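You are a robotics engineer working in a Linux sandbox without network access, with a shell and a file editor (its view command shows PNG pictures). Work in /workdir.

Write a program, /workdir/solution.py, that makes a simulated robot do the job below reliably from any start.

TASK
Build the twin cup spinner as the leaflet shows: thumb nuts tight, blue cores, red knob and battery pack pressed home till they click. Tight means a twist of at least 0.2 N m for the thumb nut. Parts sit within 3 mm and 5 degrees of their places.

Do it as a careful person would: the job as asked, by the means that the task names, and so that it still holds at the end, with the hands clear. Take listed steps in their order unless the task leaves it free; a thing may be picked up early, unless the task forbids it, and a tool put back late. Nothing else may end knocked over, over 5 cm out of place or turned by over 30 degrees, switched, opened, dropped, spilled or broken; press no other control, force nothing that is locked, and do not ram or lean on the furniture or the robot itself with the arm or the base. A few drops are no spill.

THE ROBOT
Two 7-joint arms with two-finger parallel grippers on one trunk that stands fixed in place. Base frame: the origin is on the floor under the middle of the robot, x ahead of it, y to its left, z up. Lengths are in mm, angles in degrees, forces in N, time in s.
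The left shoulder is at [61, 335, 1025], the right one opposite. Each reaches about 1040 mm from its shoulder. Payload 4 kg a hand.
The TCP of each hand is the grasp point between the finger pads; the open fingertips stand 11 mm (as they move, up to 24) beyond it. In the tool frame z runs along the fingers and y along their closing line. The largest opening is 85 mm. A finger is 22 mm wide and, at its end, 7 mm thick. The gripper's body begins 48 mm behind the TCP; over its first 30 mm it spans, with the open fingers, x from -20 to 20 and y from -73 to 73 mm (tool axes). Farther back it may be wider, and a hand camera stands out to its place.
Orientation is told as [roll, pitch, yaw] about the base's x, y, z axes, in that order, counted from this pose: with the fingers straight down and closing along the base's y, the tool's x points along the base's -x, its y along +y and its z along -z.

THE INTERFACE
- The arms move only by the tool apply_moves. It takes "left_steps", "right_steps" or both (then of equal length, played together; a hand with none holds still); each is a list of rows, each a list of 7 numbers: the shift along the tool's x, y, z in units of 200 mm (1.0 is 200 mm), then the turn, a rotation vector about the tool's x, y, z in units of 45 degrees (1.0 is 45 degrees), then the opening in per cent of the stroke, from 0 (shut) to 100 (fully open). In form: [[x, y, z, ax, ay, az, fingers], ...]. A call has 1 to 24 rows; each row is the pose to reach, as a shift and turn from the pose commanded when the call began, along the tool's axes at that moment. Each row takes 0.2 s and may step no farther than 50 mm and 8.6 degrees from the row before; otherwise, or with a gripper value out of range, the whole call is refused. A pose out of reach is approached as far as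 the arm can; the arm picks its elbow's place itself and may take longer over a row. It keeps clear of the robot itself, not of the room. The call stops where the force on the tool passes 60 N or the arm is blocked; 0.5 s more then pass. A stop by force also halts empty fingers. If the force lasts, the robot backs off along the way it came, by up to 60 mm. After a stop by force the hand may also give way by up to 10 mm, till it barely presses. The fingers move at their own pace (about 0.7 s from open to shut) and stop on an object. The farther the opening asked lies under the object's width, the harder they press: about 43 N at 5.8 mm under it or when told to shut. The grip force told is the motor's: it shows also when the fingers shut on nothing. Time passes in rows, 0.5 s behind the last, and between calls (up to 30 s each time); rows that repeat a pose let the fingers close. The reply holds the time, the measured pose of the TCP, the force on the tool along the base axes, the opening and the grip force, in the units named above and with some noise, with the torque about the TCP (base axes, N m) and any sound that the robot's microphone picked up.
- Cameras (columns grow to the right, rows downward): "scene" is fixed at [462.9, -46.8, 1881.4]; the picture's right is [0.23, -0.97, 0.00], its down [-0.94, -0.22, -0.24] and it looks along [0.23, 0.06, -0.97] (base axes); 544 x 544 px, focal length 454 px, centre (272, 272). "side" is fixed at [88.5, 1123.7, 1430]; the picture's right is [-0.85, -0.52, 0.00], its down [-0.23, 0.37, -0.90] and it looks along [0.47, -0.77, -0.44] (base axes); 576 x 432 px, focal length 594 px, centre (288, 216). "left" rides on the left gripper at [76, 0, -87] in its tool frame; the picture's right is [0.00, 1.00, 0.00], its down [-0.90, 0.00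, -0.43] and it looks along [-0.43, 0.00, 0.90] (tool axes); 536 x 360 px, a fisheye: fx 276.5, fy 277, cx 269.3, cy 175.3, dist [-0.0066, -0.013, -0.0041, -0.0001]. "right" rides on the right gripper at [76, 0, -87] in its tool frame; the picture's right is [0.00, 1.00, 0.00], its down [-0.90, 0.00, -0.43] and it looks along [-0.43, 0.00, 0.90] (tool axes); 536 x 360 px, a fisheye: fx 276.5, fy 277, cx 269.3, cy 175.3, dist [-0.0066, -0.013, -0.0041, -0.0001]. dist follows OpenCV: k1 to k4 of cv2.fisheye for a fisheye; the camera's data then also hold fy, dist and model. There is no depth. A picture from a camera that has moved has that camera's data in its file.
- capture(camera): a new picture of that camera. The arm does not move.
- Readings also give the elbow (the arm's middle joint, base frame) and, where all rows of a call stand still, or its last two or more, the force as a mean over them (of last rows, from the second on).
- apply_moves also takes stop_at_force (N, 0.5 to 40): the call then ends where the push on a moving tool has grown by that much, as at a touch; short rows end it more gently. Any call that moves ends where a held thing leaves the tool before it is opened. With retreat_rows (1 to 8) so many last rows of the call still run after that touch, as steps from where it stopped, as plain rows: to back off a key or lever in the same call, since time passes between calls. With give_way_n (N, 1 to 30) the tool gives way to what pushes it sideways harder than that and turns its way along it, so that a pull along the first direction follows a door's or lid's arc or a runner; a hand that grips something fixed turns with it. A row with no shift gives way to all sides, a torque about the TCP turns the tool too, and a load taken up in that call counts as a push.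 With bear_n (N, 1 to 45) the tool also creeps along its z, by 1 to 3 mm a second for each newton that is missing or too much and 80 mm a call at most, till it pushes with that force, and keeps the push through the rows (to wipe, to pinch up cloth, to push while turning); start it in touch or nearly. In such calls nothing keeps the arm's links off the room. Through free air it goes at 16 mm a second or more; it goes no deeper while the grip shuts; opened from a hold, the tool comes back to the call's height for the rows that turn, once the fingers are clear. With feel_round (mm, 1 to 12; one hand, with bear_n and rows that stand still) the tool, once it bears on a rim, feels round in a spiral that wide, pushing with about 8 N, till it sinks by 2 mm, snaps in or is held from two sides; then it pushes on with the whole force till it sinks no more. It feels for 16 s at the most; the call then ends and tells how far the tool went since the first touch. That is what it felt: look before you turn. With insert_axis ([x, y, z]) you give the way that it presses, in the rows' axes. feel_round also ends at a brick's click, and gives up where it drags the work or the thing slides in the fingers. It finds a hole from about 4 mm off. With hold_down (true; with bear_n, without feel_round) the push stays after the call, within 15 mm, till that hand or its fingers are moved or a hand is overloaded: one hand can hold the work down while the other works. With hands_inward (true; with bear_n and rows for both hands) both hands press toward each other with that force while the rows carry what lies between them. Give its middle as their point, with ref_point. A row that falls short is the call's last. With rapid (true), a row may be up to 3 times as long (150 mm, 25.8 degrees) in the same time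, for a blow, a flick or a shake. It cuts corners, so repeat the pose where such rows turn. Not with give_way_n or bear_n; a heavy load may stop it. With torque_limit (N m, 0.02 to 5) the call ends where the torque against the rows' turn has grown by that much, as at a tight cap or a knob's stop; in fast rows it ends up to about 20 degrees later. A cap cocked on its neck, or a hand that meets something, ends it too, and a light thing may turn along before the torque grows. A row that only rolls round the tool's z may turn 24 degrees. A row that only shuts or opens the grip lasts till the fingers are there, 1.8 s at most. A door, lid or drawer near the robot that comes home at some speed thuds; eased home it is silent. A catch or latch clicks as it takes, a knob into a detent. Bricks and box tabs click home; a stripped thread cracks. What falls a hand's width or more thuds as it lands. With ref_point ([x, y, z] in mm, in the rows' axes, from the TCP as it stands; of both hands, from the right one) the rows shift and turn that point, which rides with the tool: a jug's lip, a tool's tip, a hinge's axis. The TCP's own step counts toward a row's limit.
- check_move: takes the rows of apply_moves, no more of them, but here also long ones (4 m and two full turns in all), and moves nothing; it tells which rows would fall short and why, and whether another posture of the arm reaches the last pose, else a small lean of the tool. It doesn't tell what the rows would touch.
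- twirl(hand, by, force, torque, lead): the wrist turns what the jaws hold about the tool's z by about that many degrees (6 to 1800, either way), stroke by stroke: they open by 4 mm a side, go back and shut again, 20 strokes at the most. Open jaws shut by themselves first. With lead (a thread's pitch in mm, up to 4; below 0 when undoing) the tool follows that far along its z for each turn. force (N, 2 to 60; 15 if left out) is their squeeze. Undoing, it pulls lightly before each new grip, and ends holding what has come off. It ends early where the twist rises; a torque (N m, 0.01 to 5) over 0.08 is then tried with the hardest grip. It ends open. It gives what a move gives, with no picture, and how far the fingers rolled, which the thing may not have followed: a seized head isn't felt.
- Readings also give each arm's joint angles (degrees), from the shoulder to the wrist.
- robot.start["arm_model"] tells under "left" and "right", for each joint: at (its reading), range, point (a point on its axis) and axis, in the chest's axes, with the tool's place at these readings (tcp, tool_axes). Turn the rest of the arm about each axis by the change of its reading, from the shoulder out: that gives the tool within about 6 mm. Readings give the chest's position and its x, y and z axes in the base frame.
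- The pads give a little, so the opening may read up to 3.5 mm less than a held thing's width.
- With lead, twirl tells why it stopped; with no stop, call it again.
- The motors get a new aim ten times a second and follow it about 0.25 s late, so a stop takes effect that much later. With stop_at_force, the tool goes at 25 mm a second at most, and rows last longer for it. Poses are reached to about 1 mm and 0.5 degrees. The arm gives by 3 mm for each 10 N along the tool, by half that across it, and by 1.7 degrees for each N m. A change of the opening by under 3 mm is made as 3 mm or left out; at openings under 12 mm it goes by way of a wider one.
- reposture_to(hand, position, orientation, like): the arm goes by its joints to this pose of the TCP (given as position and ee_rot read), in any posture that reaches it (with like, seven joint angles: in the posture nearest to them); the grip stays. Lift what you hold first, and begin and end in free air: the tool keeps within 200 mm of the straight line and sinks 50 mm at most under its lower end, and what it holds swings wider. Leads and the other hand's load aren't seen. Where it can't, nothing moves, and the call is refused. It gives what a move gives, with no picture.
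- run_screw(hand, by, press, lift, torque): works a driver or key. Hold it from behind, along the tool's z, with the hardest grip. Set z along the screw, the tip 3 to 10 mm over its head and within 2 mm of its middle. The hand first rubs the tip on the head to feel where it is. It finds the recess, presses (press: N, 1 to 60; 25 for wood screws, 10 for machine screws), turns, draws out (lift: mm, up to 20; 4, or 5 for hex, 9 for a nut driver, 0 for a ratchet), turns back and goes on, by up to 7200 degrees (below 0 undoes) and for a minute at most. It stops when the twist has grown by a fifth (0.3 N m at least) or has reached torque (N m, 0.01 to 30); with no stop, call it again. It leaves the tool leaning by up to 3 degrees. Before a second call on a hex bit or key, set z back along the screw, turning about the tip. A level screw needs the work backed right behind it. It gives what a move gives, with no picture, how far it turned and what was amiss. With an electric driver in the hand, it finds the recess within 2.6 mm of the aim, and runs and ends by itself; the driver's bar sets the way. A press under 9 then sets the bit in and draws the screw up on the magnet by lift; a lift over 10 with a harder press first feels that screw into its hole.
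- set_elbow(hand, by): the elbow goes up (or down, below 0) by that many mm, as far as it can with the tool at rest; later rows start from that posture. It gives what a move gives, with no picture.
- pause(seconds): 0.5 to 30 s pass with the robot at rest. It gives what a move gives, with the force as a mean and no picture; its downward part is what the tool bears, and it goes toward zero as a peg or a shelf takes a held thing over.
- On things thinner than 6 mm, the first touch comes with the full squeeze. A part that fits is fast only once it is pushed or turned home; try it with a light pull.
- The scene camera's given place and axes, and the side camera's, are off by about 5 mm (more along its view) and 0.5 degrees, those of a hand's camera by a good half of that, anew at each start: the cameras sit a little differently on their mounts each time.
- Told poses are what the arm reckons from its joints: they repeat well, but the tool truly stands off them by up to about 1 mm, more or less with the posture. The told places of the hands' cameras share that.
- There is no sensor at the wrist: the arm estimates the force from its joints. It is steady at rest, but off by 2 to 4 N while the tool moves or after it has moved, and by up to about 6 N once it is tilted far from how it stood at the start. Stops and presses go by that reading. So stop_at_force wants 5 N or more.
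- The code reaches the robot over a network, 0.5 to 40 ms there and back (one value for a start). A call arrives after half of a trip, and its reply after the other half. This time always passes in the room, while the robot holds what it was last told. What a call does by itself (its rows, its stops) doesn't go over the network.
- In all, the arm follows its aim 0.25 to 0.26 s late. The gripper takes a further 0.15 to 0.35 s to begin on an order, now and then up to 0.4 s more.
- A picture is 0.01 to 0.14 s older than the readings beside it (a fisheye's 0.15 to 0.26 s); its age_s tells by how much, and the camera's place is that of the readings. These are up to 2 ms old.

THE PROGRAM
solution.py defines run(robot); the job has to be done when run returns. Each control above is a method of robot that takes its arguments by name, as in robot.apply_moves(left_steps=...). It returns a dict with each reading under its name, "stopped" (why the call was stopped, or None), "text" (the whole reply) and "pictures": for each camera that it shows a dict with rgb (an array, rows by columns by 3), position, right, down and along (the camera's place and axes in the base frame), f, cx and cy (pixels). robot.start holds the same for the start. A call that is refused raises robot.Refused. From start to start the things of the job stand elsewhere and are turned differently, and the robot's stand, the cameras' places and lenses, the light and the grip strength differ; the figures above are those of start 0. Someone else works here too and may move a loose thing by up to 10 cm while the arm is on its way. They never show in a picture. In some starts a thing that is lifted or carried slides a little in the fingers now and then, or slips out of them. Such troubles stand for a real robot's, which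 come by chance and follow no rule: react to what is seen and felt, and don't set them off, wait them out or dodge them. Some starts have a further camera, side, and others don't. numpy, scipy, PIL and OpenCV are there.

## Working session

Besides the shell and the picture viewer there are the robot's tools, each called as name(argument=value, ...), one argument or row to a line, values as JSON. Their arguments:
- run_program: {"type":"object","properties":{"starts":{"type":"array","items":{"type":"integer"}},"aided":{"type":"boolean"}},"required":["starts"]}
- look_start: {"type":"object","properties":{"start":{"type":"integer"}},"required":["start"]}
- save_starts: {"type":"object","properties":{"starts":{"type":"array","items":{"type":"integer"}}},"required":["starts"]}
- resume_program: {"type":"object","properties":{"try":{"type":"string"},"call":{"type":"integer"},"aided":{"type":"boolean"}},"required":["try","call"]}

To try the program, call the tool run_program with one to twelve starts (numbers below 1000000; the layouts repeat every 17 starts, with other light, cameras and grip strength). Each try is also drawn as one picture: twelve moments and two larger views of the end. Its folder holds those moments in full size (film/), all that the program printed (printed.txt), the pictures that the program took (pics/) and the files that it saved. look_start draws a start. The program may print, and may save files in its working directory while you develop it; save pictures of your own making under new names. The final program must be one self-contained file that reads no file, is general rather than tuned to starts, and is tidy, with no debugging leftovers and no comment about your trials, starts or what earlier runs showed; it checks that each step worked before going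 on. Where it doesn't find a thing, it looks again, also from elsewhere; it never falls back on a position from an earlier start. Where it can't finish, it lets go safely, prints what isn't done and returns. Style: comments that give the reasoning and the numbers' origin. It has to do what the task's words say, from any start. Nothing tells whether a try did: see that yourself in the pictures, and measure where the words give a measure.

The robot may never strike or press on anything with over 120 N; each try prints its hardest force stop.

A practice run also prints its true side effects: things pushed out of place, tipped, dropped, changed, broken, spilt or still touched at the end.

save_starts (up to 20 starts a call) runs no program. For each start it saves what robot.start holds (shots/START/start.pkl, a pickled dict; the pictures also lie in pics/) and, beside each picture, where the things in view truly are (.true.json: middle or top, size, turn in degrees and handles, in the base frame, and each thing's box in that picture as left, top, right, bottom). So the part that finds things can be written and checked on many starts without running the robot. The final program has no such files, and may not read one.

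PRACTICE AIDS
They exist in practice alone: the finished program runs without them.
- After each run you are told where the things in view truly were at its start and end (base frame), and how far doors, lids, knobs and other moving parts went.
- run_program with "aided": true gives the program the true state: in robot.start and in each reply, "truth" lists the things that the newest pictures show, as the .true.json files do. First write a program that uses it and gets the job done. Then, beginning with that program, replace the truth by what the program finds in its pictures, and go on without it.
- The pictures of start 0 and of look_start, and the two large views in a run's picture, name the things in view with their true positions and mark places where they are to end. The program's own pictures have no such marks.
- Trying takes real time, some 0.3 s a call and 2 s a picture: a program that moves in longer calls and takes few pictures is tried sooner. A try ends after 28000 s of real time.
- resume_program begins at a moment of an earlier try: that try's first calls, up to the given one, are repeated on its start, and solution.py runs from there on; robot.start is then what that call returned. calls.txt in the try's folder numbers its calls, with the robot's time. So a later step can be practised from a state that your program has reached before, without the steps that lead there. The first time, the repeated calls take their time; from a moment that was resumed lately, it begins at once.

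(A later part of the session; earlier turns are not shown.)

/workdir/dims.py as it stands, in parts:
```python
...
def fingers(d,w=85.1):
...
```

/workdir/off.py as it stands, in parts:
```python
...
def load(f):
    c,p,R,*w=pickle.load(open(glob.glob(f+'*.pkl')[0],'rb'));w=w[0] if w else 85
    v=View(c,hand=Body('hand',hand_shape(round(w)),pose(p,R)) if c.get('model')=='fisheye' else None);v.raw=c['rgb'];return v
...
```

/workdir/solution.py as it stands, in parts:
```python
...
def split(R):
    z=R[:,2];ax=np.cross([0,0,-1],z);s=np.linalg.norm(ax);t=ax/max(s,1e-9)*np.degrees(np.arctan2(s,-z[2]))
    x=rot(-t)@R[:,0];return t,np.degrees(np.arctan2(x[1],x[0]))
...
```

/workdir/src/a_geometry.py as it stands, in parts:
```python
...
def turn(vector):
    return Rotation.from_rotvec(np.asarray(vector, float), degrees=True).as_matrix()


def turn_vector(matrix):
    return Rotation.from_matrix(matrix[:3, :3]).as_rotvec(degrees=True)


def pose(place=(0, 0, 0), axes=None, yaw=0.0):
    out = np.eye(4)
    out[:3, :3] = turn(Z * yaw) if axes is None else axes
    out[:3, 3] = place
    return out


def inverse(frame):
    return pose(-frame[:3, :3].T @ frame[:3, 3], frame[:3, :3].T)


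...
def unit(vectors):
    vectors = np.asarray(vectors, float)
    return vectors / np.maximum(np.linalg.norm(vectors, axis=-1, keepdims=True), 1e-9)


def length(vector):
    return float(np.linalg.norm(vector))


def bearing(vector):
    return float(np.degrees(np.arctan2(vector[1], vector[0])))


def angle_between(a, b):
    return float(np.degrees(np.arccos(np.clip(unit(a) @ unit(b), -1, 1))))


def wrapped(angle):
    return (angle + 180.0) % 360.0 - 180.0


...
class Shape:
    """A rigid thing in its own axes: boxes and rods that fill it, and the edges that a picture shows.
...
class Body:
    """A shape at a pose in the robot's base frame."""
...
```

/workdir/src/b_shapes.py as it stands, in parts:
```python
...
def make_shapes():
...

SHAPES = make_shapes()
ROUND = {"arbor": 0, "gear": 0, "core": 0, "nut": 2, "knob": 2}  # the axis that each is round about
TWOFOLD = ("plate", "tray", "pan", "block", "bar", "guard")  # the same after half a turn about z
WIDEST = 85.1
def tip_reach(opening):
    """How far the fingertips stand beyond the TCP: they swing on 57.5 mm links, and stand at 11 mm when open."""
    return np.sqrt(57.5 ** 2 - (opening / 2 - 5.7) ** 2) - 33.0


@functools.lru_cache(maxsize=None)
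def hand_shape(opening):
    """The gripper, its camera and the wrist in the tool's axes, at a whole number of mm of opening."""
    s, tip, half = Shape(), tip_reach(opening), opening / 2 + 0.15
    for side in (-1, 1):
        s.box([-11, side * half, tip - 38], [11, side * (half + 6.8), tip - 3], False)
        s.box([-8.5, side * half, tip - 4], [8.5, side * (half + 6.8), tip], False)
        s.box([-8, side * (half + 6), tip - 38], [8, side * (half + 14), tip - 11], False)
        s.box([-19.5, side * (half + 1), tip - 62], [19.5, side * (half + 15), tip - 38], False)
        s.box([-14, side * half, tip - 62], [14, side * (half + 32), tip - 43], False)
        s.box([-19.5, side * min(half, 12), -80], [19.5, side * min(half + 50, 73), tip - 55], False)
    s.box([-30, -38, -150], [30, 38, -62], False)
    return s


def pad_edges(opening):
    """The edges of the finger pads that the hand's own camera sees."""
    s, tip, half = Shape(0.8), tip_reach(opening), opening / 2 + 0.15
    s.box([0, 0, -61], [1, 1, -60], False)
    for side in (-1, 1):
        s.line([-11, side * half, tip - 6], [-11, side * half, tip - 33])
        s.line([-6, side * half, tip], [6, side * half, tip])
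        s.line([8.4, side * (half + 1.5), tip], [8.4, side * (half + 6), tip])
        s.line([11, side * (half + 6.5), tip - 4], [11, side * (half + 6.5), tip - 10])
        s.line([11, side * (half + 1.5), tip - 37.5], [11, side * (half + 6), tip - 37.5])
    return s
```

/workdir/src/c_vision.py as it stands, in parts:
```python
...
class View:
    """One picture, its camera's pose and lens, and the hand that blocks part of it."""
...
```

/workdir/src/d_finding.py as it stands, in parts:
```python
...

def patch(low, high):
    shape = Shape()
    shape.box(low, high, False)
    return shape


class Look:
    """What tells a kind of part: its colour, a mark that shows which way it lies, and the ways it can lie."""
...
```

View /workdir/v/a.png

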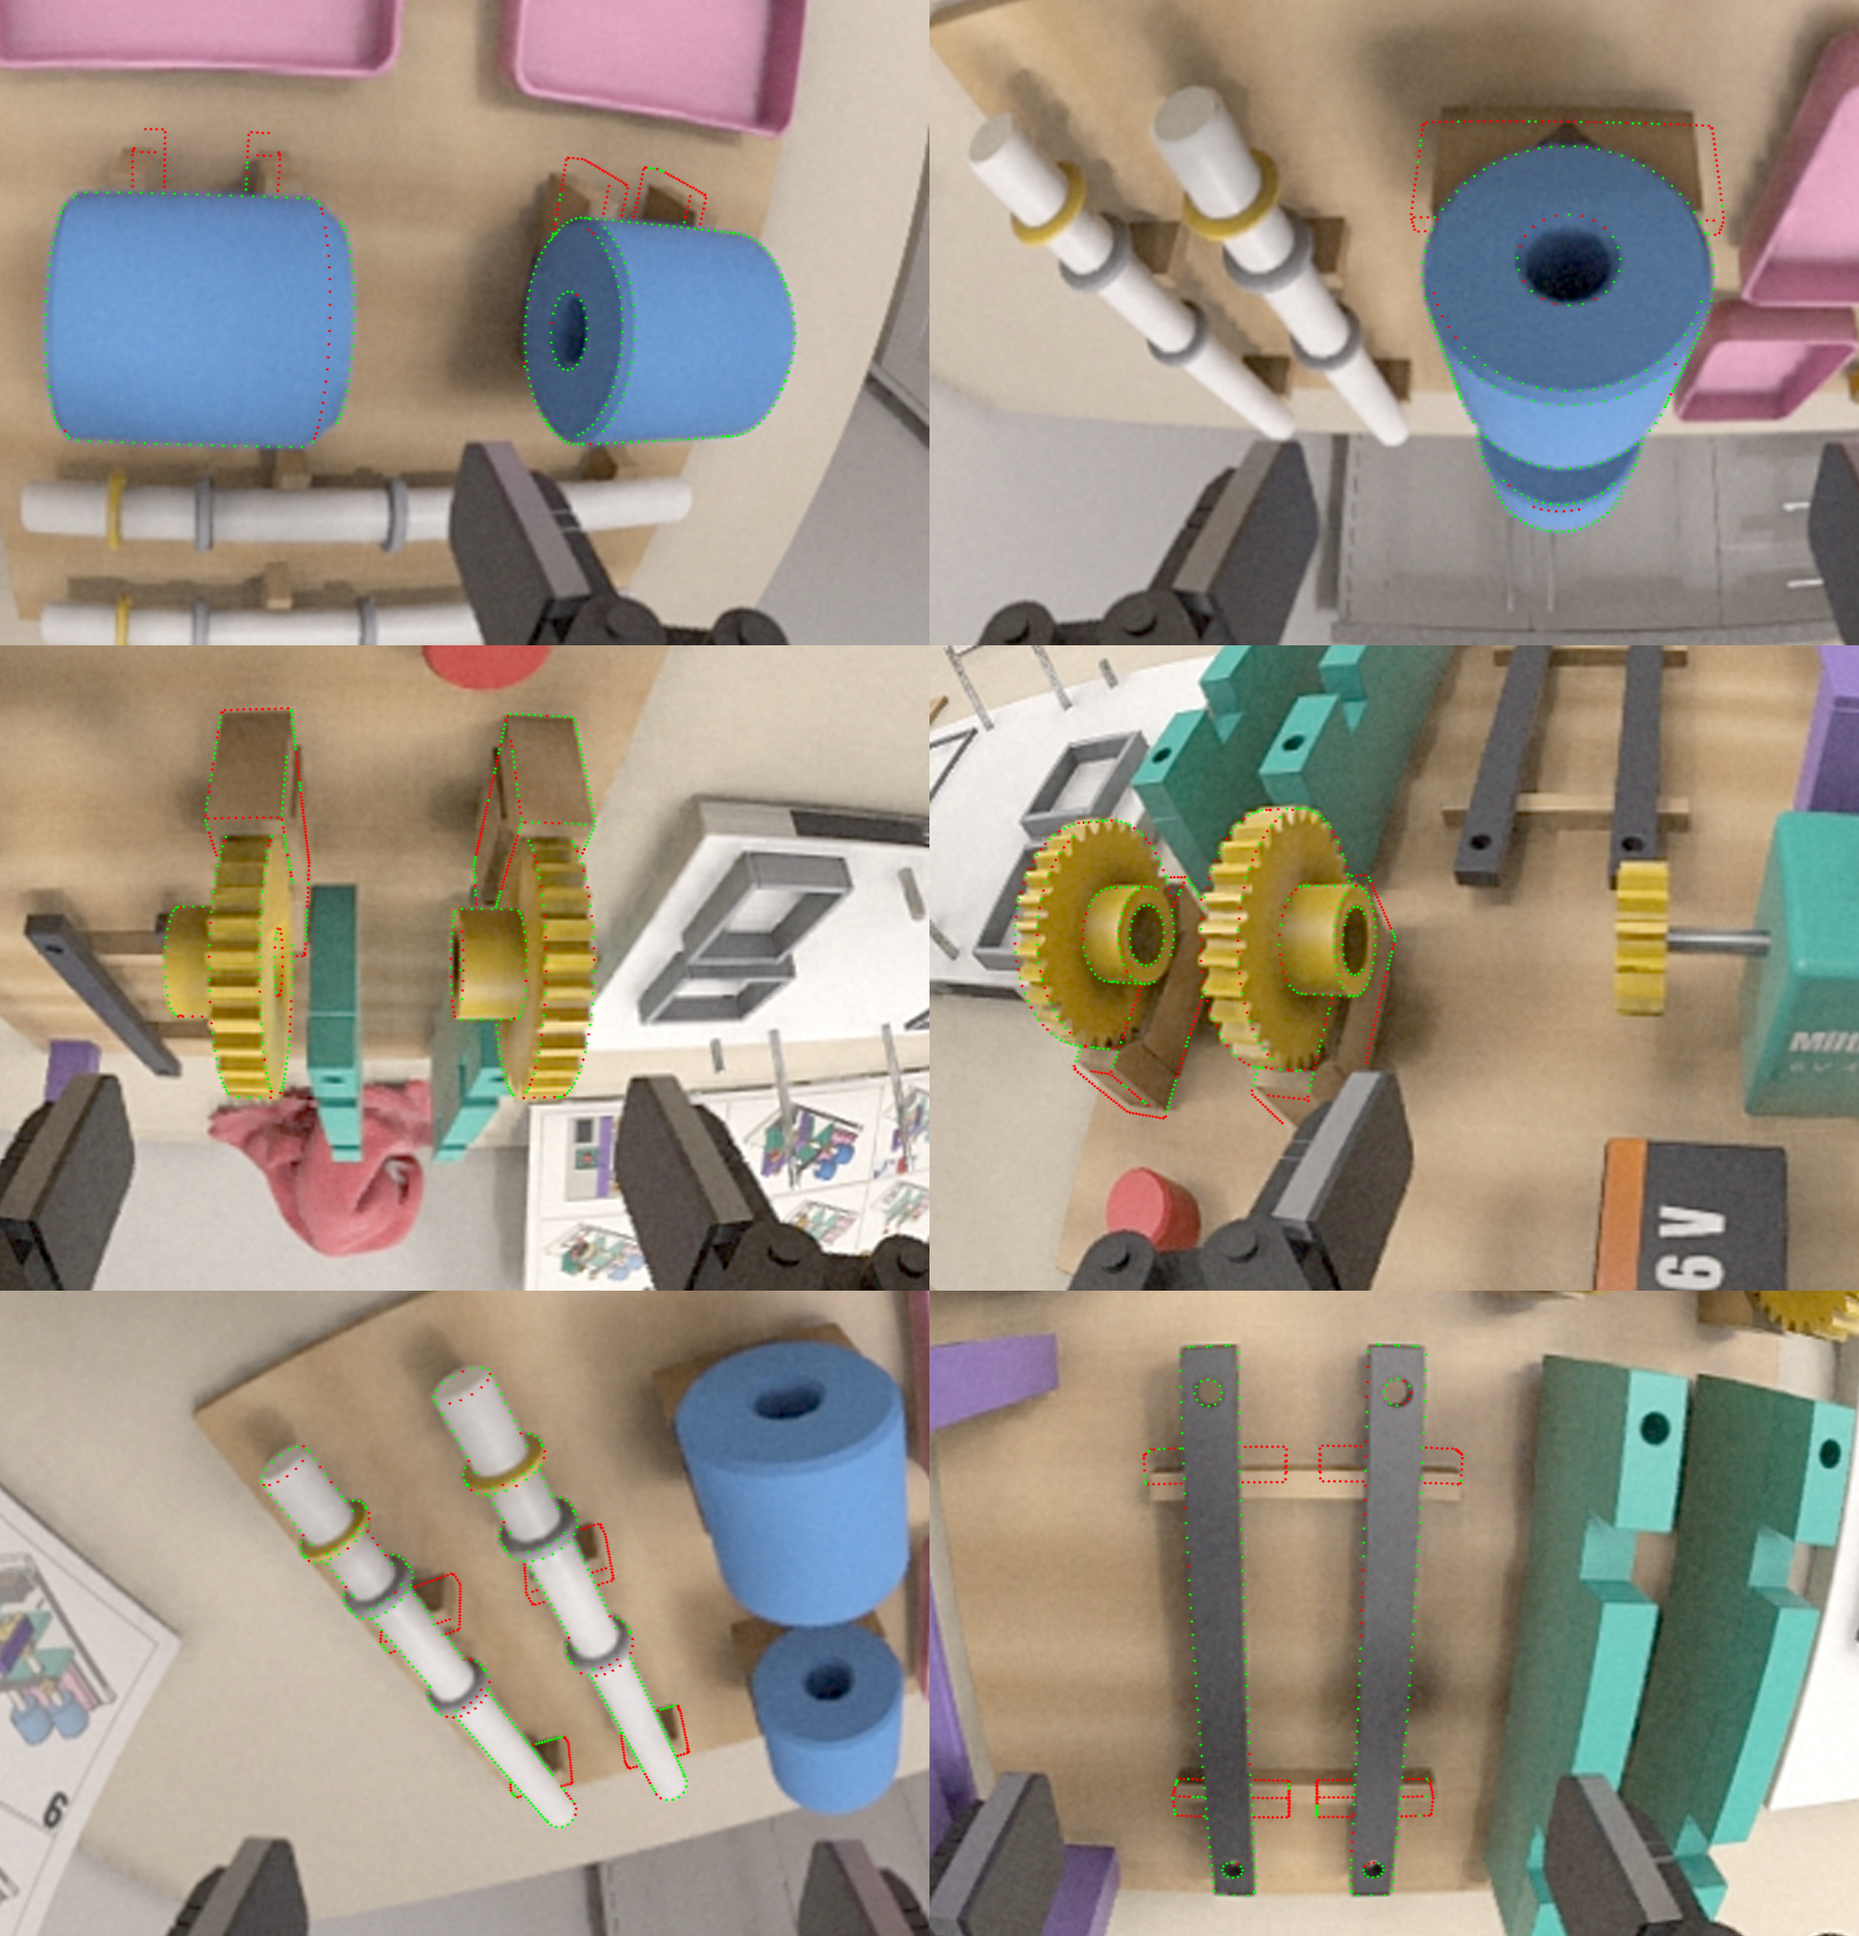

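```bash
cd /workdir; python3 - <<'E'
p='src/b_shapes.py';s=open(p).read()
s=s.replace('''SHAPES = make_shapes()
''','''def blocks(*corners):
    """A shape of plain boxes, each given by two opposite corners."""
    shape = Shape()
    for low, high in corners:
        shape.box(low, high, False)
    return shape


SHAPES = make_shapes()
# The trays' cradles, in the axes of the part that each holds.
CRADLES = {
    "core": blocks(([-18, -31, -43.4], [-10, 31, -16]), ([-50, -31, -43.4], [-42, 31, -16])),
    "gear": blocks(([-4, -34, -47.6], [14, 34, -16])),
    "arbor": blocks(([26, -13, -23.3], [34, 13, -1]), ([-89, -13, -23.3], [-81, 13, -1])),
    "bar": blocks(([-19, -54, -10], [19, -46, 0]), ([-19, 46, -10], [19, 54, 0])),
}
''')
i=s.index('@functools.lru_cache');j=s.index('def pad_edges')
s=s[:i]+'''@functools.lru_cache(maxsize=None)
def hand_shape(opening, whole=False):
    """The gripper in the tool's axes at an opening in whole mm; whole adds the cameras and the wrist."""
    s, tip, half = Shape(), tip_reach(opening), opening / 2 + 0.15
    for side in (-1, 1):
        s.box([-11, side * half, tip - 38], [11, side * (half + 6.8), tip - (0 if whole else 3)], False)
        if not whole:
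            s.box([-8.5, side * half, tip - 4], [8.5, side * (half + 6.8), tip], False)
        s.box([-8, side * (half + 6), tip - 38], [8, side * (half + 14), tip - 11], False)
        s.box([-19.5, side * (half + 1), tip - 62], [19.5, side * (half + 15), tip - 38], False)
        s.box([-14, side * half, tip - 62], [14, side * (half + 32), tip - 43], False)
        s.box([-19.5, side * min(half, 12), -80], [19.5, side * min(half + 50, 73), tip - 55], False)
    s.box([-30, -38, -150], [30, 38, -62], False)
    if whole:
        s.box([30, -17, -128], [102, 17, -78], False)
        s.box([30, -48, -165], [82, 48, -130], False)
        s.box([-57, -24, -114], [-30, 24, -68], False)
        s.rod(2, [0, 0, -355], 270, 47, False)
    return s


'''+s[j:]
open(p,'w').write(s)
p='src/d_finding.py';s=open(p).read()
s=s.replace('''def patch(low, high):
    shape = Shape()
    shape.box(low, high, False)
    return shape


''','')
import re
s=re.sub(r'patch\((\[[^\]]*\], \[[^\]]*\])\)',r'blocks((\1))',s)
open(p,'w').write(s)
E
cat > src/e_arms.py <<'E'


# ---------------------------------------------------------------- the arms

UPPER_ARM, FOREARM, HAND = 420.8, 314.4, 309.0  # from robot.start["arm_model"]
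LONGEST_REACH = 718.0  # Shoulder to wrist; the stretched arm measures 735, but follows badly near that.
FINGERS_DOWN = np.diag([1.0, -1.0, -1.0])  # with the camera on the far side, where the wrist's roll is centred
FAST, BRISK = 45.0, 14.0  # mm a row: above everything, and down among the parts
TURN_PER_ROW = 7.8


class Trouble(Exception):
    """A step did not go as it should."""


def tool_axes(roll, lean=(0, 0, 0)):
    """The tool's axes with its camera at the bearing roll, then leant by a level turn vector."""
    return turn(lean) @ turn(Z * roll) @ FINGERS_DOWN


def lean_and_roll(frame):
    lean = unit(np.cross(-Z, frame[:3, 2])) * angle_between(-Z, frame[:3, 2])
    return lean, bearing(turn(-lean) @ frame[:3, 0])


def backed(frames, by):
    """Tool poses drawn back along their fingers."""
    return frames @ pose(-by * Z)


class Arm:
    """One arm: its readings, its reach, its camera and what it holds."""

    def __init__(self, robot, name):
        self.robot, self.name = robot, name
        self.side = 1 if name == "left" else -1
        self.shoulder = np.add(robot.start["chest position"], [61, 335 * self.side, 0.3])
        self.mount, self.cast = np.eye(4), np.zeros(2)
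        self.opening = WIDEST
        self.load, self.load_pose = None, None
        self.read(robot.start)

    def read(self, reply):
        axes = Rotation.from_euler("xyz", reply[self.name + "_ee_rot"], degrees=True).as_matrix()
        self.frame = pose(reply[self.name + "_position"], axes @ np.diag([-1.0, 1.0, -1.0]))
        self.width = float(np.clip(reply[self.name + "_gripper_width"], 0, WIDEST))
        self.force = np.array(reply[self.name + "_wrist_force"])
        self.reply = reply
        if self.load:
            self.load.frame = self.frame @ self.load_pose
        return reply

    @property
    def place(self):
        return self.frame[:3, 3]

    def hand(self, whole=False):
        return Body("hand", hand_shape(round(self.width), whole), self.frame)

    def posture(self, frames):
        """For tool poses, with the elbow up: the wrist's distance from the shoulder, its bend and its roll."""
        x, z = frames[..., :3, 0], frames[..., :3, 2]
        span = frames[..., :3, 3] - HAND * z - self.shoulder
        far, along = np.linalg.norm(span, axis=-1, keepdims=True), unit(span)
        cosine = np.clip((far ** 2 + FOREARM ** 2 - UPPER_ARM ** 2) / (2 * far * FOREARM), -1, 1)
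        forearm = along * cosine - unit(Z - along * along[..., 2:]) * np.sqrt(1 - cosine ** 2)
        hinge = unit(np.cross(forearm, z))
        bend = np.degrees(np.arccos(np.clip((forearm * z).sum(-1), -1, 1)))
        return far[..., 0], bend, np.degrees(np.arctan2((x * hinge).sum(-1), (x * np.cross(z, hinge)).sum(-1)))

    def effort(self, frames, slack=0.0):
        """How awkward tool poses are, about 1 for each thing that is. Out of the joints' ranges it is infinite."""
        far, bend, roll = self.posture(frames)
        lean = np.degrees(np.arccos(np.clip(-frames[..., 2, 2], -1, 1)))
        fine = (far < LONGEST_REACH + slack) & (far > 330) & (bend > 18) & (bend < 110) & (np.abs(roll) < 150)
        cost = (lean / 30) ** 2 + (roll / 140) ** 4 + (np.maximum(far - 695, 0) / 25) ** 2
        return np.where(fine & (lean < 52), cost + (np.maximum(35 - bend, 0) / 12) ** 2, np.inf)

    def way(self, *stops, pace=FAST):
        """Rows from here through the stops. The wrist rolls the way round that keeps it off its end stops."""
        poses, start = [], self.frame
        for stop in stops:
            ends = []
            for frame in (start, stop):
                lean, roll = lean_and_roll(frame)
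                centred = bearing(frame[:3, 3] - HAND * frame[:3, 2] - self.shoulder) + self.posture(frame)[2]
                ends.append(np.concatenate([frame[:3, 3], lean, [centred + wrapped(roll - centred)]]))
            change = ends[1] - ends[0]
            count = int(max(length(change[:3]) / pace, length(change[3:]) / TURN_PER_ROW)) + 1
            # The arm cuts corners unless it is given a row's time to catch up.
            poses += poses[-1:] + [pose(at[:3], tool_axes(at[6], at[3:6]))
                                   for at in np.linspace(ends[0], ends[1], count + 1)[1:]]
            start = stop
        return poses

    def rows(self, poses):
        steps = [inverse(self.frame) @ frame for frame in poses]
        share = float(np.clip(100 * self.opening / WIDEST, 0, 100))
        return [[*(step[:3, 3] / 200).tolist(), *(turn_vector(step) / 45).tolist(), share] for step in steps]

    def move(self, *stops, pace=FAST, rest=0):
        poses = self.way(*stops, pace=pace)
        drive({self: poses + poses[-1:] * rest})

    def feel(self, poses, **options):
        """One call that may end early, at a touch."""
        return self.read(self.robot.apply_moves(**{self.name + "_steps": self.rows(poses)}, **options))

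    def grip(self, opening):
        self.opening = opening
        self.feel([self.frame])

    def look(self):
        return View(self.robot.capture(camera=self.name)["pictures"][self.name], self.mount, self.hand(), self.cast)


def drive(ways):
    """Plays each arm's list of poses, all at once; an arm that is through first waits at its end."""
    count = max(len(poses) for poses in ways.values())
    for first in range(0, count, 24):
        parts = {arm: (poses + poses[-1:] * count)[first:min(first + 24, count)] for arm, poses in ways.items()}
        robot = next(iter(ways)).robot
        reply = robot.apply_moves(**{arm.name + "_steps": arm.rows(poses) for arm, poses in parts.items()})
        for arm in ways:
            arm.read(reply)
        if reply["stopped"]:
            raise Trouble(f"a move was stopped: {reply['stopped']}")
        for arm, poses in parts.items():
            miss = inverse(arm.frame) @ poses[-1]
            if length(miss[:3, 3]) > 5 or length(turn_vector(miss)) > 3:
                raise Trouble(f"the {arm.name} arm fell short of a pose")
E
cat > build.py <<'E'
# python3 build.py            -> final solution.py
# python3 build.py dev/x.py   -> sources + dev harness + that script (defines run)
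import glob,sys
src=''.join(open(f).read() for f in sorted(glob.glob('/workdir/src/[a-z]_*.py')))
if len(sys.argv)>1:
    src+='\n\n'+open('/workdir/dev/harness.py').read()+'\nARGS=%r\n'%sys.argv[2:]+open(sys.argv[1]).read()
compile(src,'solution.py','exec');open('/workdir/solution.py','w').write(src);print(len(src.splitlines()),'lines')
E
mkdir -p dev; cat > dev/harness.py <<'E'
import pickle,time,os,traceback
np.set_printoptions(precision=2,suppress=True,linewidth=220)
LOG=[None]
def log(*a):
    if LOG[0] is None: LOG[0]=open('log.txt','w')
    print(*a,file=LOG[0],flush=True)
class Spy:
    def __init__(s,r): s.r=r;s.start=r.start;s.Refused=r.Refused;s.n=0;s.t=0;s.t0=time.time()
    def __getattr__(s,name):
        def call(**k):
            try: o=getattr(s.r,name)(**k)
            except s.Refused as e: log('REFUSED',name,e);raise
            s.n+=1;s.t=o.get('time',s.t)
            if name=='capture': return o
            hs=[h for h in ('left','right') if h+'_steps' in k or k.get('hand')==h]
            opt={a:b for a,b in k.items() if not a.endswith('_steps')}
            for h in hs:
                if h+'_position' in o: log(f'  #{s.n} t{s.t:.0f} {name if name!="apply_moves" else len(k[h+"_steps"])} {h[0]}',opt or '',o[h+'_position'],o[h+'_ee_rot'],'F',o[h+'_wrist_force'],'w',o[h+'_gripper_width'],'q',[round(x) for x in o[h+'_joint angles']],o['stopped'] or '')
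            extra=[l for l in o['text'].split('\n') if l and l.split(':')[0] not in o or l.startswith('sound')]
            extra+=[f'{a}: {b}' for a,b in o.items() if a not in s.start and a not in ('pictures',)]
            if extra: log('     >>',extra)
            return o
        return call
NV=[0]
_look=Arm.look
def look(s):
    pic=s.robot.capture(camera=s.name)['pictures'][s.name];NV[0]+=1
    v=View(pic,s.mount,s.hand(),s.cast);v.n=NV[0]
    J=globals().get('JOB')
    pickle.dump((pic,s.frame[:3,3],s.frame[:3,:3],s.width,dict(arm=s.name,mount=s.mount,cast=s.cast,known=[(b.kind,b.frame) for b in J.known] if J else [])),open('v%03d.pkl'%NV[0],'wb'))
    log('  view',NV[0],s.name)
    return v
Arm.look=look
E
cat > dev/survey.py <<'E'
def run(robot):
    robot=Spy(robot);A=[Arm(robot,'left'),Arm(robot,'right')]
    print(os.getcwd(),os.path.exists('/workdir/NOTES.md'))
    for a in A:
        a.read(robot.reposture_to(hand=a.name,position=[520,330*a.side,940],orientation=[0,0,179.9],like=[0,20,0,90,0,70,0]))
    for a,ys in zip(A,((450,270,90),(-400,-225,-50))):
        for x,y in [(710,y) for y in ys]+[(555,y) for y in ys[::-1]]:
            g=pose([x,y,920],tool_axes(0,-25*Y));a.move(g,rest=1);a.look()
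            log('   miss',g[:3,3]-a.place,turn_vector(g@inverse(a.frame)),np.array(a.posture(a.frame)))
        a.move(pose([480,360*a.side,950],tool_axes(0)))
    print(robot.t,time.time()-robot.t0)
E
python3 build.py dev/survey.py
```

```text
1111 lines
```

run_program(
  starts=[0],
)

```text
start 0: the program ran to its end; ended at 39 s after 28 calls; force stops 0; side effects: none; picture: runs/008_start0/film.png
truly, at the start (base frame, mm): spinner base middle [718.0, 40.0, 790.0], turned -89.0 degrees; pink drip pan middle [645.0, 444.0, 757.0], turned -92.0 degrees; bearing block middle [752.0, -177.0, 778.0], turned -90.0 degrees; clamp bar middle [752.0, -277.0, 762.0], turned -90.0 degrees; white arbor middle [798.0, 374.0, 771.0], turned -111.0 degrees; yellow gear middle [617.0, -184.0, 796.0], turned 92.0 degrees; pink drip pan middle [641.0, 314.0, 757.0], turned -92.0 degrees; bearing block middle [752.0, -227.0, 778.0], turned -90.0 degrees; clamp bar middle [752.0, -324.0, 762.0], turned -90.0 degrees; white arbor middle [853.0, 372.0, 771.0], turned -111.0 degrees; yellow gear middle [617.0, -249.0, 796.0], turned 92.0 degrees; spinner motor middle [617.0, -361.0, 791.0], turned -90.0 degrees; gear guard middle [754.0, -382.0, 801.0], turned -90.0 degrees; blue cup core middle [725.0, 437.0, 792.0], turned 114.0 degrees; blue cup core middle [721.0, 317.0, 792.0], turned 112.0 degrees; thumb nut middle [581.0, 471.0, 755.0], turned -92.0 degrees
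truly, at the end (base frame, mm): spinner base middle [718.0, 40.0, 790.0], turned -89.0 degrees; pink drip pan middle [645.0, 444.0, 757.0], turned -92.0 degrees; bearing block middle [752.0, -177.0, 778.0], turned -90.0 degrees; clamp bar middle [752.0, -277.0, 762.0], turned -90.0 degrees; white arbor middle [798.0, 374.0, 771.0], turned -111.0 degrees; yellow gear middle [617.0, -184.0, 796.0], turned 92.0 degrees; pink drip pan middle [641.0, 314.0, 757.0], turned -92.0 degrees; bearing block middle [752.0, -227.0, 778.0], turned -90.0 degrees; clamp bar middle [752.0, -324.0, 762.0], turned -90.0 degrees; white arbor middle [853.0, 372.0, 771.0], turned -111.0 degrees; yellow gear middle [617.0, -249.0, 796.0], turned 92.0 degrees; spinner motor middle [617.0, -361.0, 791.0], turned -90.0 degrees; gear guard middle [754.0, -382.0, 801.0], turned -90.0 degrees; blue cup core middle [725.0, 437.0, 792.0], turned 114.0 degrees; blue cup core middle [721.0, 317.0, 792.0], turned 112.0 degrees; thumb nut middle [581.0, 471.0, 755.0], turned -92.0 degrees
/workdir/runs/008_start0 True
39.4 54.792510986328125
```

```bash
cd /workdir; cat runs/008_start0/log.txt | cut -c1-220
```

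```text
  #1 t8 reposture_to l {'hand': 'left', 'position': [520, 330, 940], 'orientation': [0, 0, 179.9], 'like': [0, 20, 0, 90, 0, 70, 0]} [519.8, 330.3, 940.2] [0.2, -0.1, 179.9] F [0.5, 0.2, -0.4] w 85.1 q [-5, 26, -7, 93, 3
  #2 t16 reposture_to r {'hand': 'right', 'position': [520, -330, 940], 'orientation': [0, 0, 179.9], 'like': [0, 20, 0, 90, 0, 70, 0]} [519.6, -329.4, 940.0] [0.0, -0.1, 180.0] F [0.5, -0.9, 0.2] w 85.1 q [-7, 27, -10, 
  #3 t18 7 l  [710.2, 450.3, 920.5] [-0.3, 24.9, 180.0] F [-0.6, 0.1, -0.3] w 85.1 q [-19, 39, -10, 81, 2, 36, 11] 
     >> ["left joints allow a turn about the tool's z of: [200.0, -230.0]"]
  view 1 left
   miss [-0.2 -0.3 -0.5] [-0.27 -0.1  -0.13] [559.73  36.07 -17.99]
  #5 t20 6 l  [709.4, 269.3, 920.6] [-0.2, 25.0, -180.0] F [-0.3, 1.1, -0.4] w 85.1 q [6, 37, -1, 84, 6, 35, -11] 
     >> ["left joints allow a turn about the tool's z of: [220.0, -210.0]"]
  view 2 left
   miss [ 0.6  0.7 -0.6] [-0.18 -0.   -0.08] [550.8   34.51  11.44]
  #7 t22 5 l  [709.0, 90.0, 920.0] [0.2, 25.3, 179.9] F [1.3, 1.8, 0.0] w 85.1 q [28, 43, 6, 73, 9, 42, -30] 
     >> ["left joints allow a turn about the tool's z of: [230.0, -190.0]"]
  view 3 left
   miss [1. 0. 0.] [0.18 0.3  0.18] [596.54  42.55  34.41]
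  #9 t23 5 l  [555.3, 90.3, 920.6] [0.2, 25.1, -180.0] F [0.9, 1.8, 1.0] w 85.1 q [42, 27, 12, 102, 14, 30, -43] 
     >> ["left joints allow a turn about the tool's z of: [260.0, -200.0]"]
  view 4 left
   miss [-0.3 -0.3 -0.6] [0.18 0.1  0.08] [471.12  32.22  53.61]
  #11 t25 5 l  [554.7, 270.2, 920.8] [-0.3, 24.7, 179.8] F [1.1, 1.9, -0.7] w 85.1 q [11, 20, 3, 114, 8, 22, -15] 
     >> ["left joints allow a turn about the tool's z of: [240.0, -230.0]"]
  view 5 left
   miss [ 0.3 -0.2 -0.8] [-0.27 -0.3   0.07] [410.37  22.08  20.24]
  #13 t27 5 l  [554.7, 449.8, 919.3] [0.2, 24.8, -179.9] F [0.0, 0.6, 0.8] w 85.1 q [-29, 23, -14, 111, -5, 23, 21] 
     >> ["left joints allow a turn about the tool's z of: [220.0, -250.0]"]
  view 6 left
   miss [0.3 0.2 0.7] [ 0.18 -0.2  -0.02] [420.16  23.87 -33.24]
  #15 t28 4 l  [479.8, 359.6, 949.5] [-0.1, 0.6, -180.0] F [1.7, -0.2, -1.9] w 85.1 q [-10, 21, -8, 100, 4, 59, 1] 
     >> ["left joints allow a turn about the tool's z of: [240.0, -240.0]"]
  #16 t30 6 r  [710.3, -401.3, 920.4] [0.1, 24.9, -179.9] F [-0.3, -2.1, 0.2] w 85.1 q [-14, 38, -10, 83, 5, 35, 4] 
     >> ["right joints allow a turn about the tool's z of: [220.0, -210.0]"]
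  view 7 right
   miss [-0.3  1.3 -0.4] [ 0.09 -0.1  -0.06] [552.02  34.69  10.96]
  #18 t32 5 r  [710.2, -224.1, 920.1] [0.0, 25.0, 179.9] F [0.7, -1.3, 0.0] w 85.1 q [11, 38, -1, 82, 9, 36, -18] 
     >> ["right joints allow a turn about the tool's z of: [210.0, -230.0]"]
  view 8 right
   miss [-0.2 -0.9 -0.1] [0.  0.  0.1] [558.57  35.84 -18.24]
  #20 t33 5 r  [710.1, -50.1, 920.4] [0.0, 25.0, 180.0] F [-1.1, -1.6, -0.4] w 85.1 q [31, 45, 5, 67, 11, 46, -34] 
     >> ["right joints allow a turn about the tool's z of: [180.0, -240.0]"]
  view 9 right
   miss [-0.1  0.1 -0.4] [-0.  0.  0.] [617.16  46.73 -37.79]
  #22 t35 5 r  [555.3, -50.3, 919.1] [-0.1, 25.1, 179.9] F [0.5, -2.0, 0.6] w 85.1 q [45, 30, 11, 98, 16, 33, -48] 
     >> ["right joints allow a turn about the tool's z of: [190.0, -260.0]"]
  view 10 right
   miss [-0.3  0.3  0.9] [-0.09  0.1   0.06] [493.12  35.53 -57.68]
  #24 t36 5 r  [555.0, -224.5, 920.7] [-0.1, 25.1, 179.9] F [1.5, -0.9, 0.4] w 85.1 q [20, 21, 5, 113, 12, 23, -26] 
     >> ["right joints allow a turn about the tool's z of: [220.0, -250.0]"]
  view 11 right
   miss [ 0.  -0.5 -0.7] [-0.09  0.1   0.06] [417.98  23.27 -32.17]
  #26 t38 5 r  [555.4, -400.7, 920.0] [-0.1, 25.1, 179.9] F [0.2, -1.1, 0.4] w 85.1 q [-20, 21, -12, 114, 0, 21, 10] 
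     >> ["right joints allow a turn about the tool's z of: [250.0, -230.0]"]
  view 12 right
   miss [-0.4  0.7  0. ] [-0.09  0.1   0.06] [408.53  21.26  20.62]
  #28 t39 4 r  [479.4, -360.1, 950.4] [0.2, 0.0, -180.0] F [-0.5, 0.4, -1.1] w 85.1 q [-10, 21, -8, 99, 4, 60, 0] 
     >> ["right joints allow a turn about the tool's z of: [240.0, -240.0]"]
```

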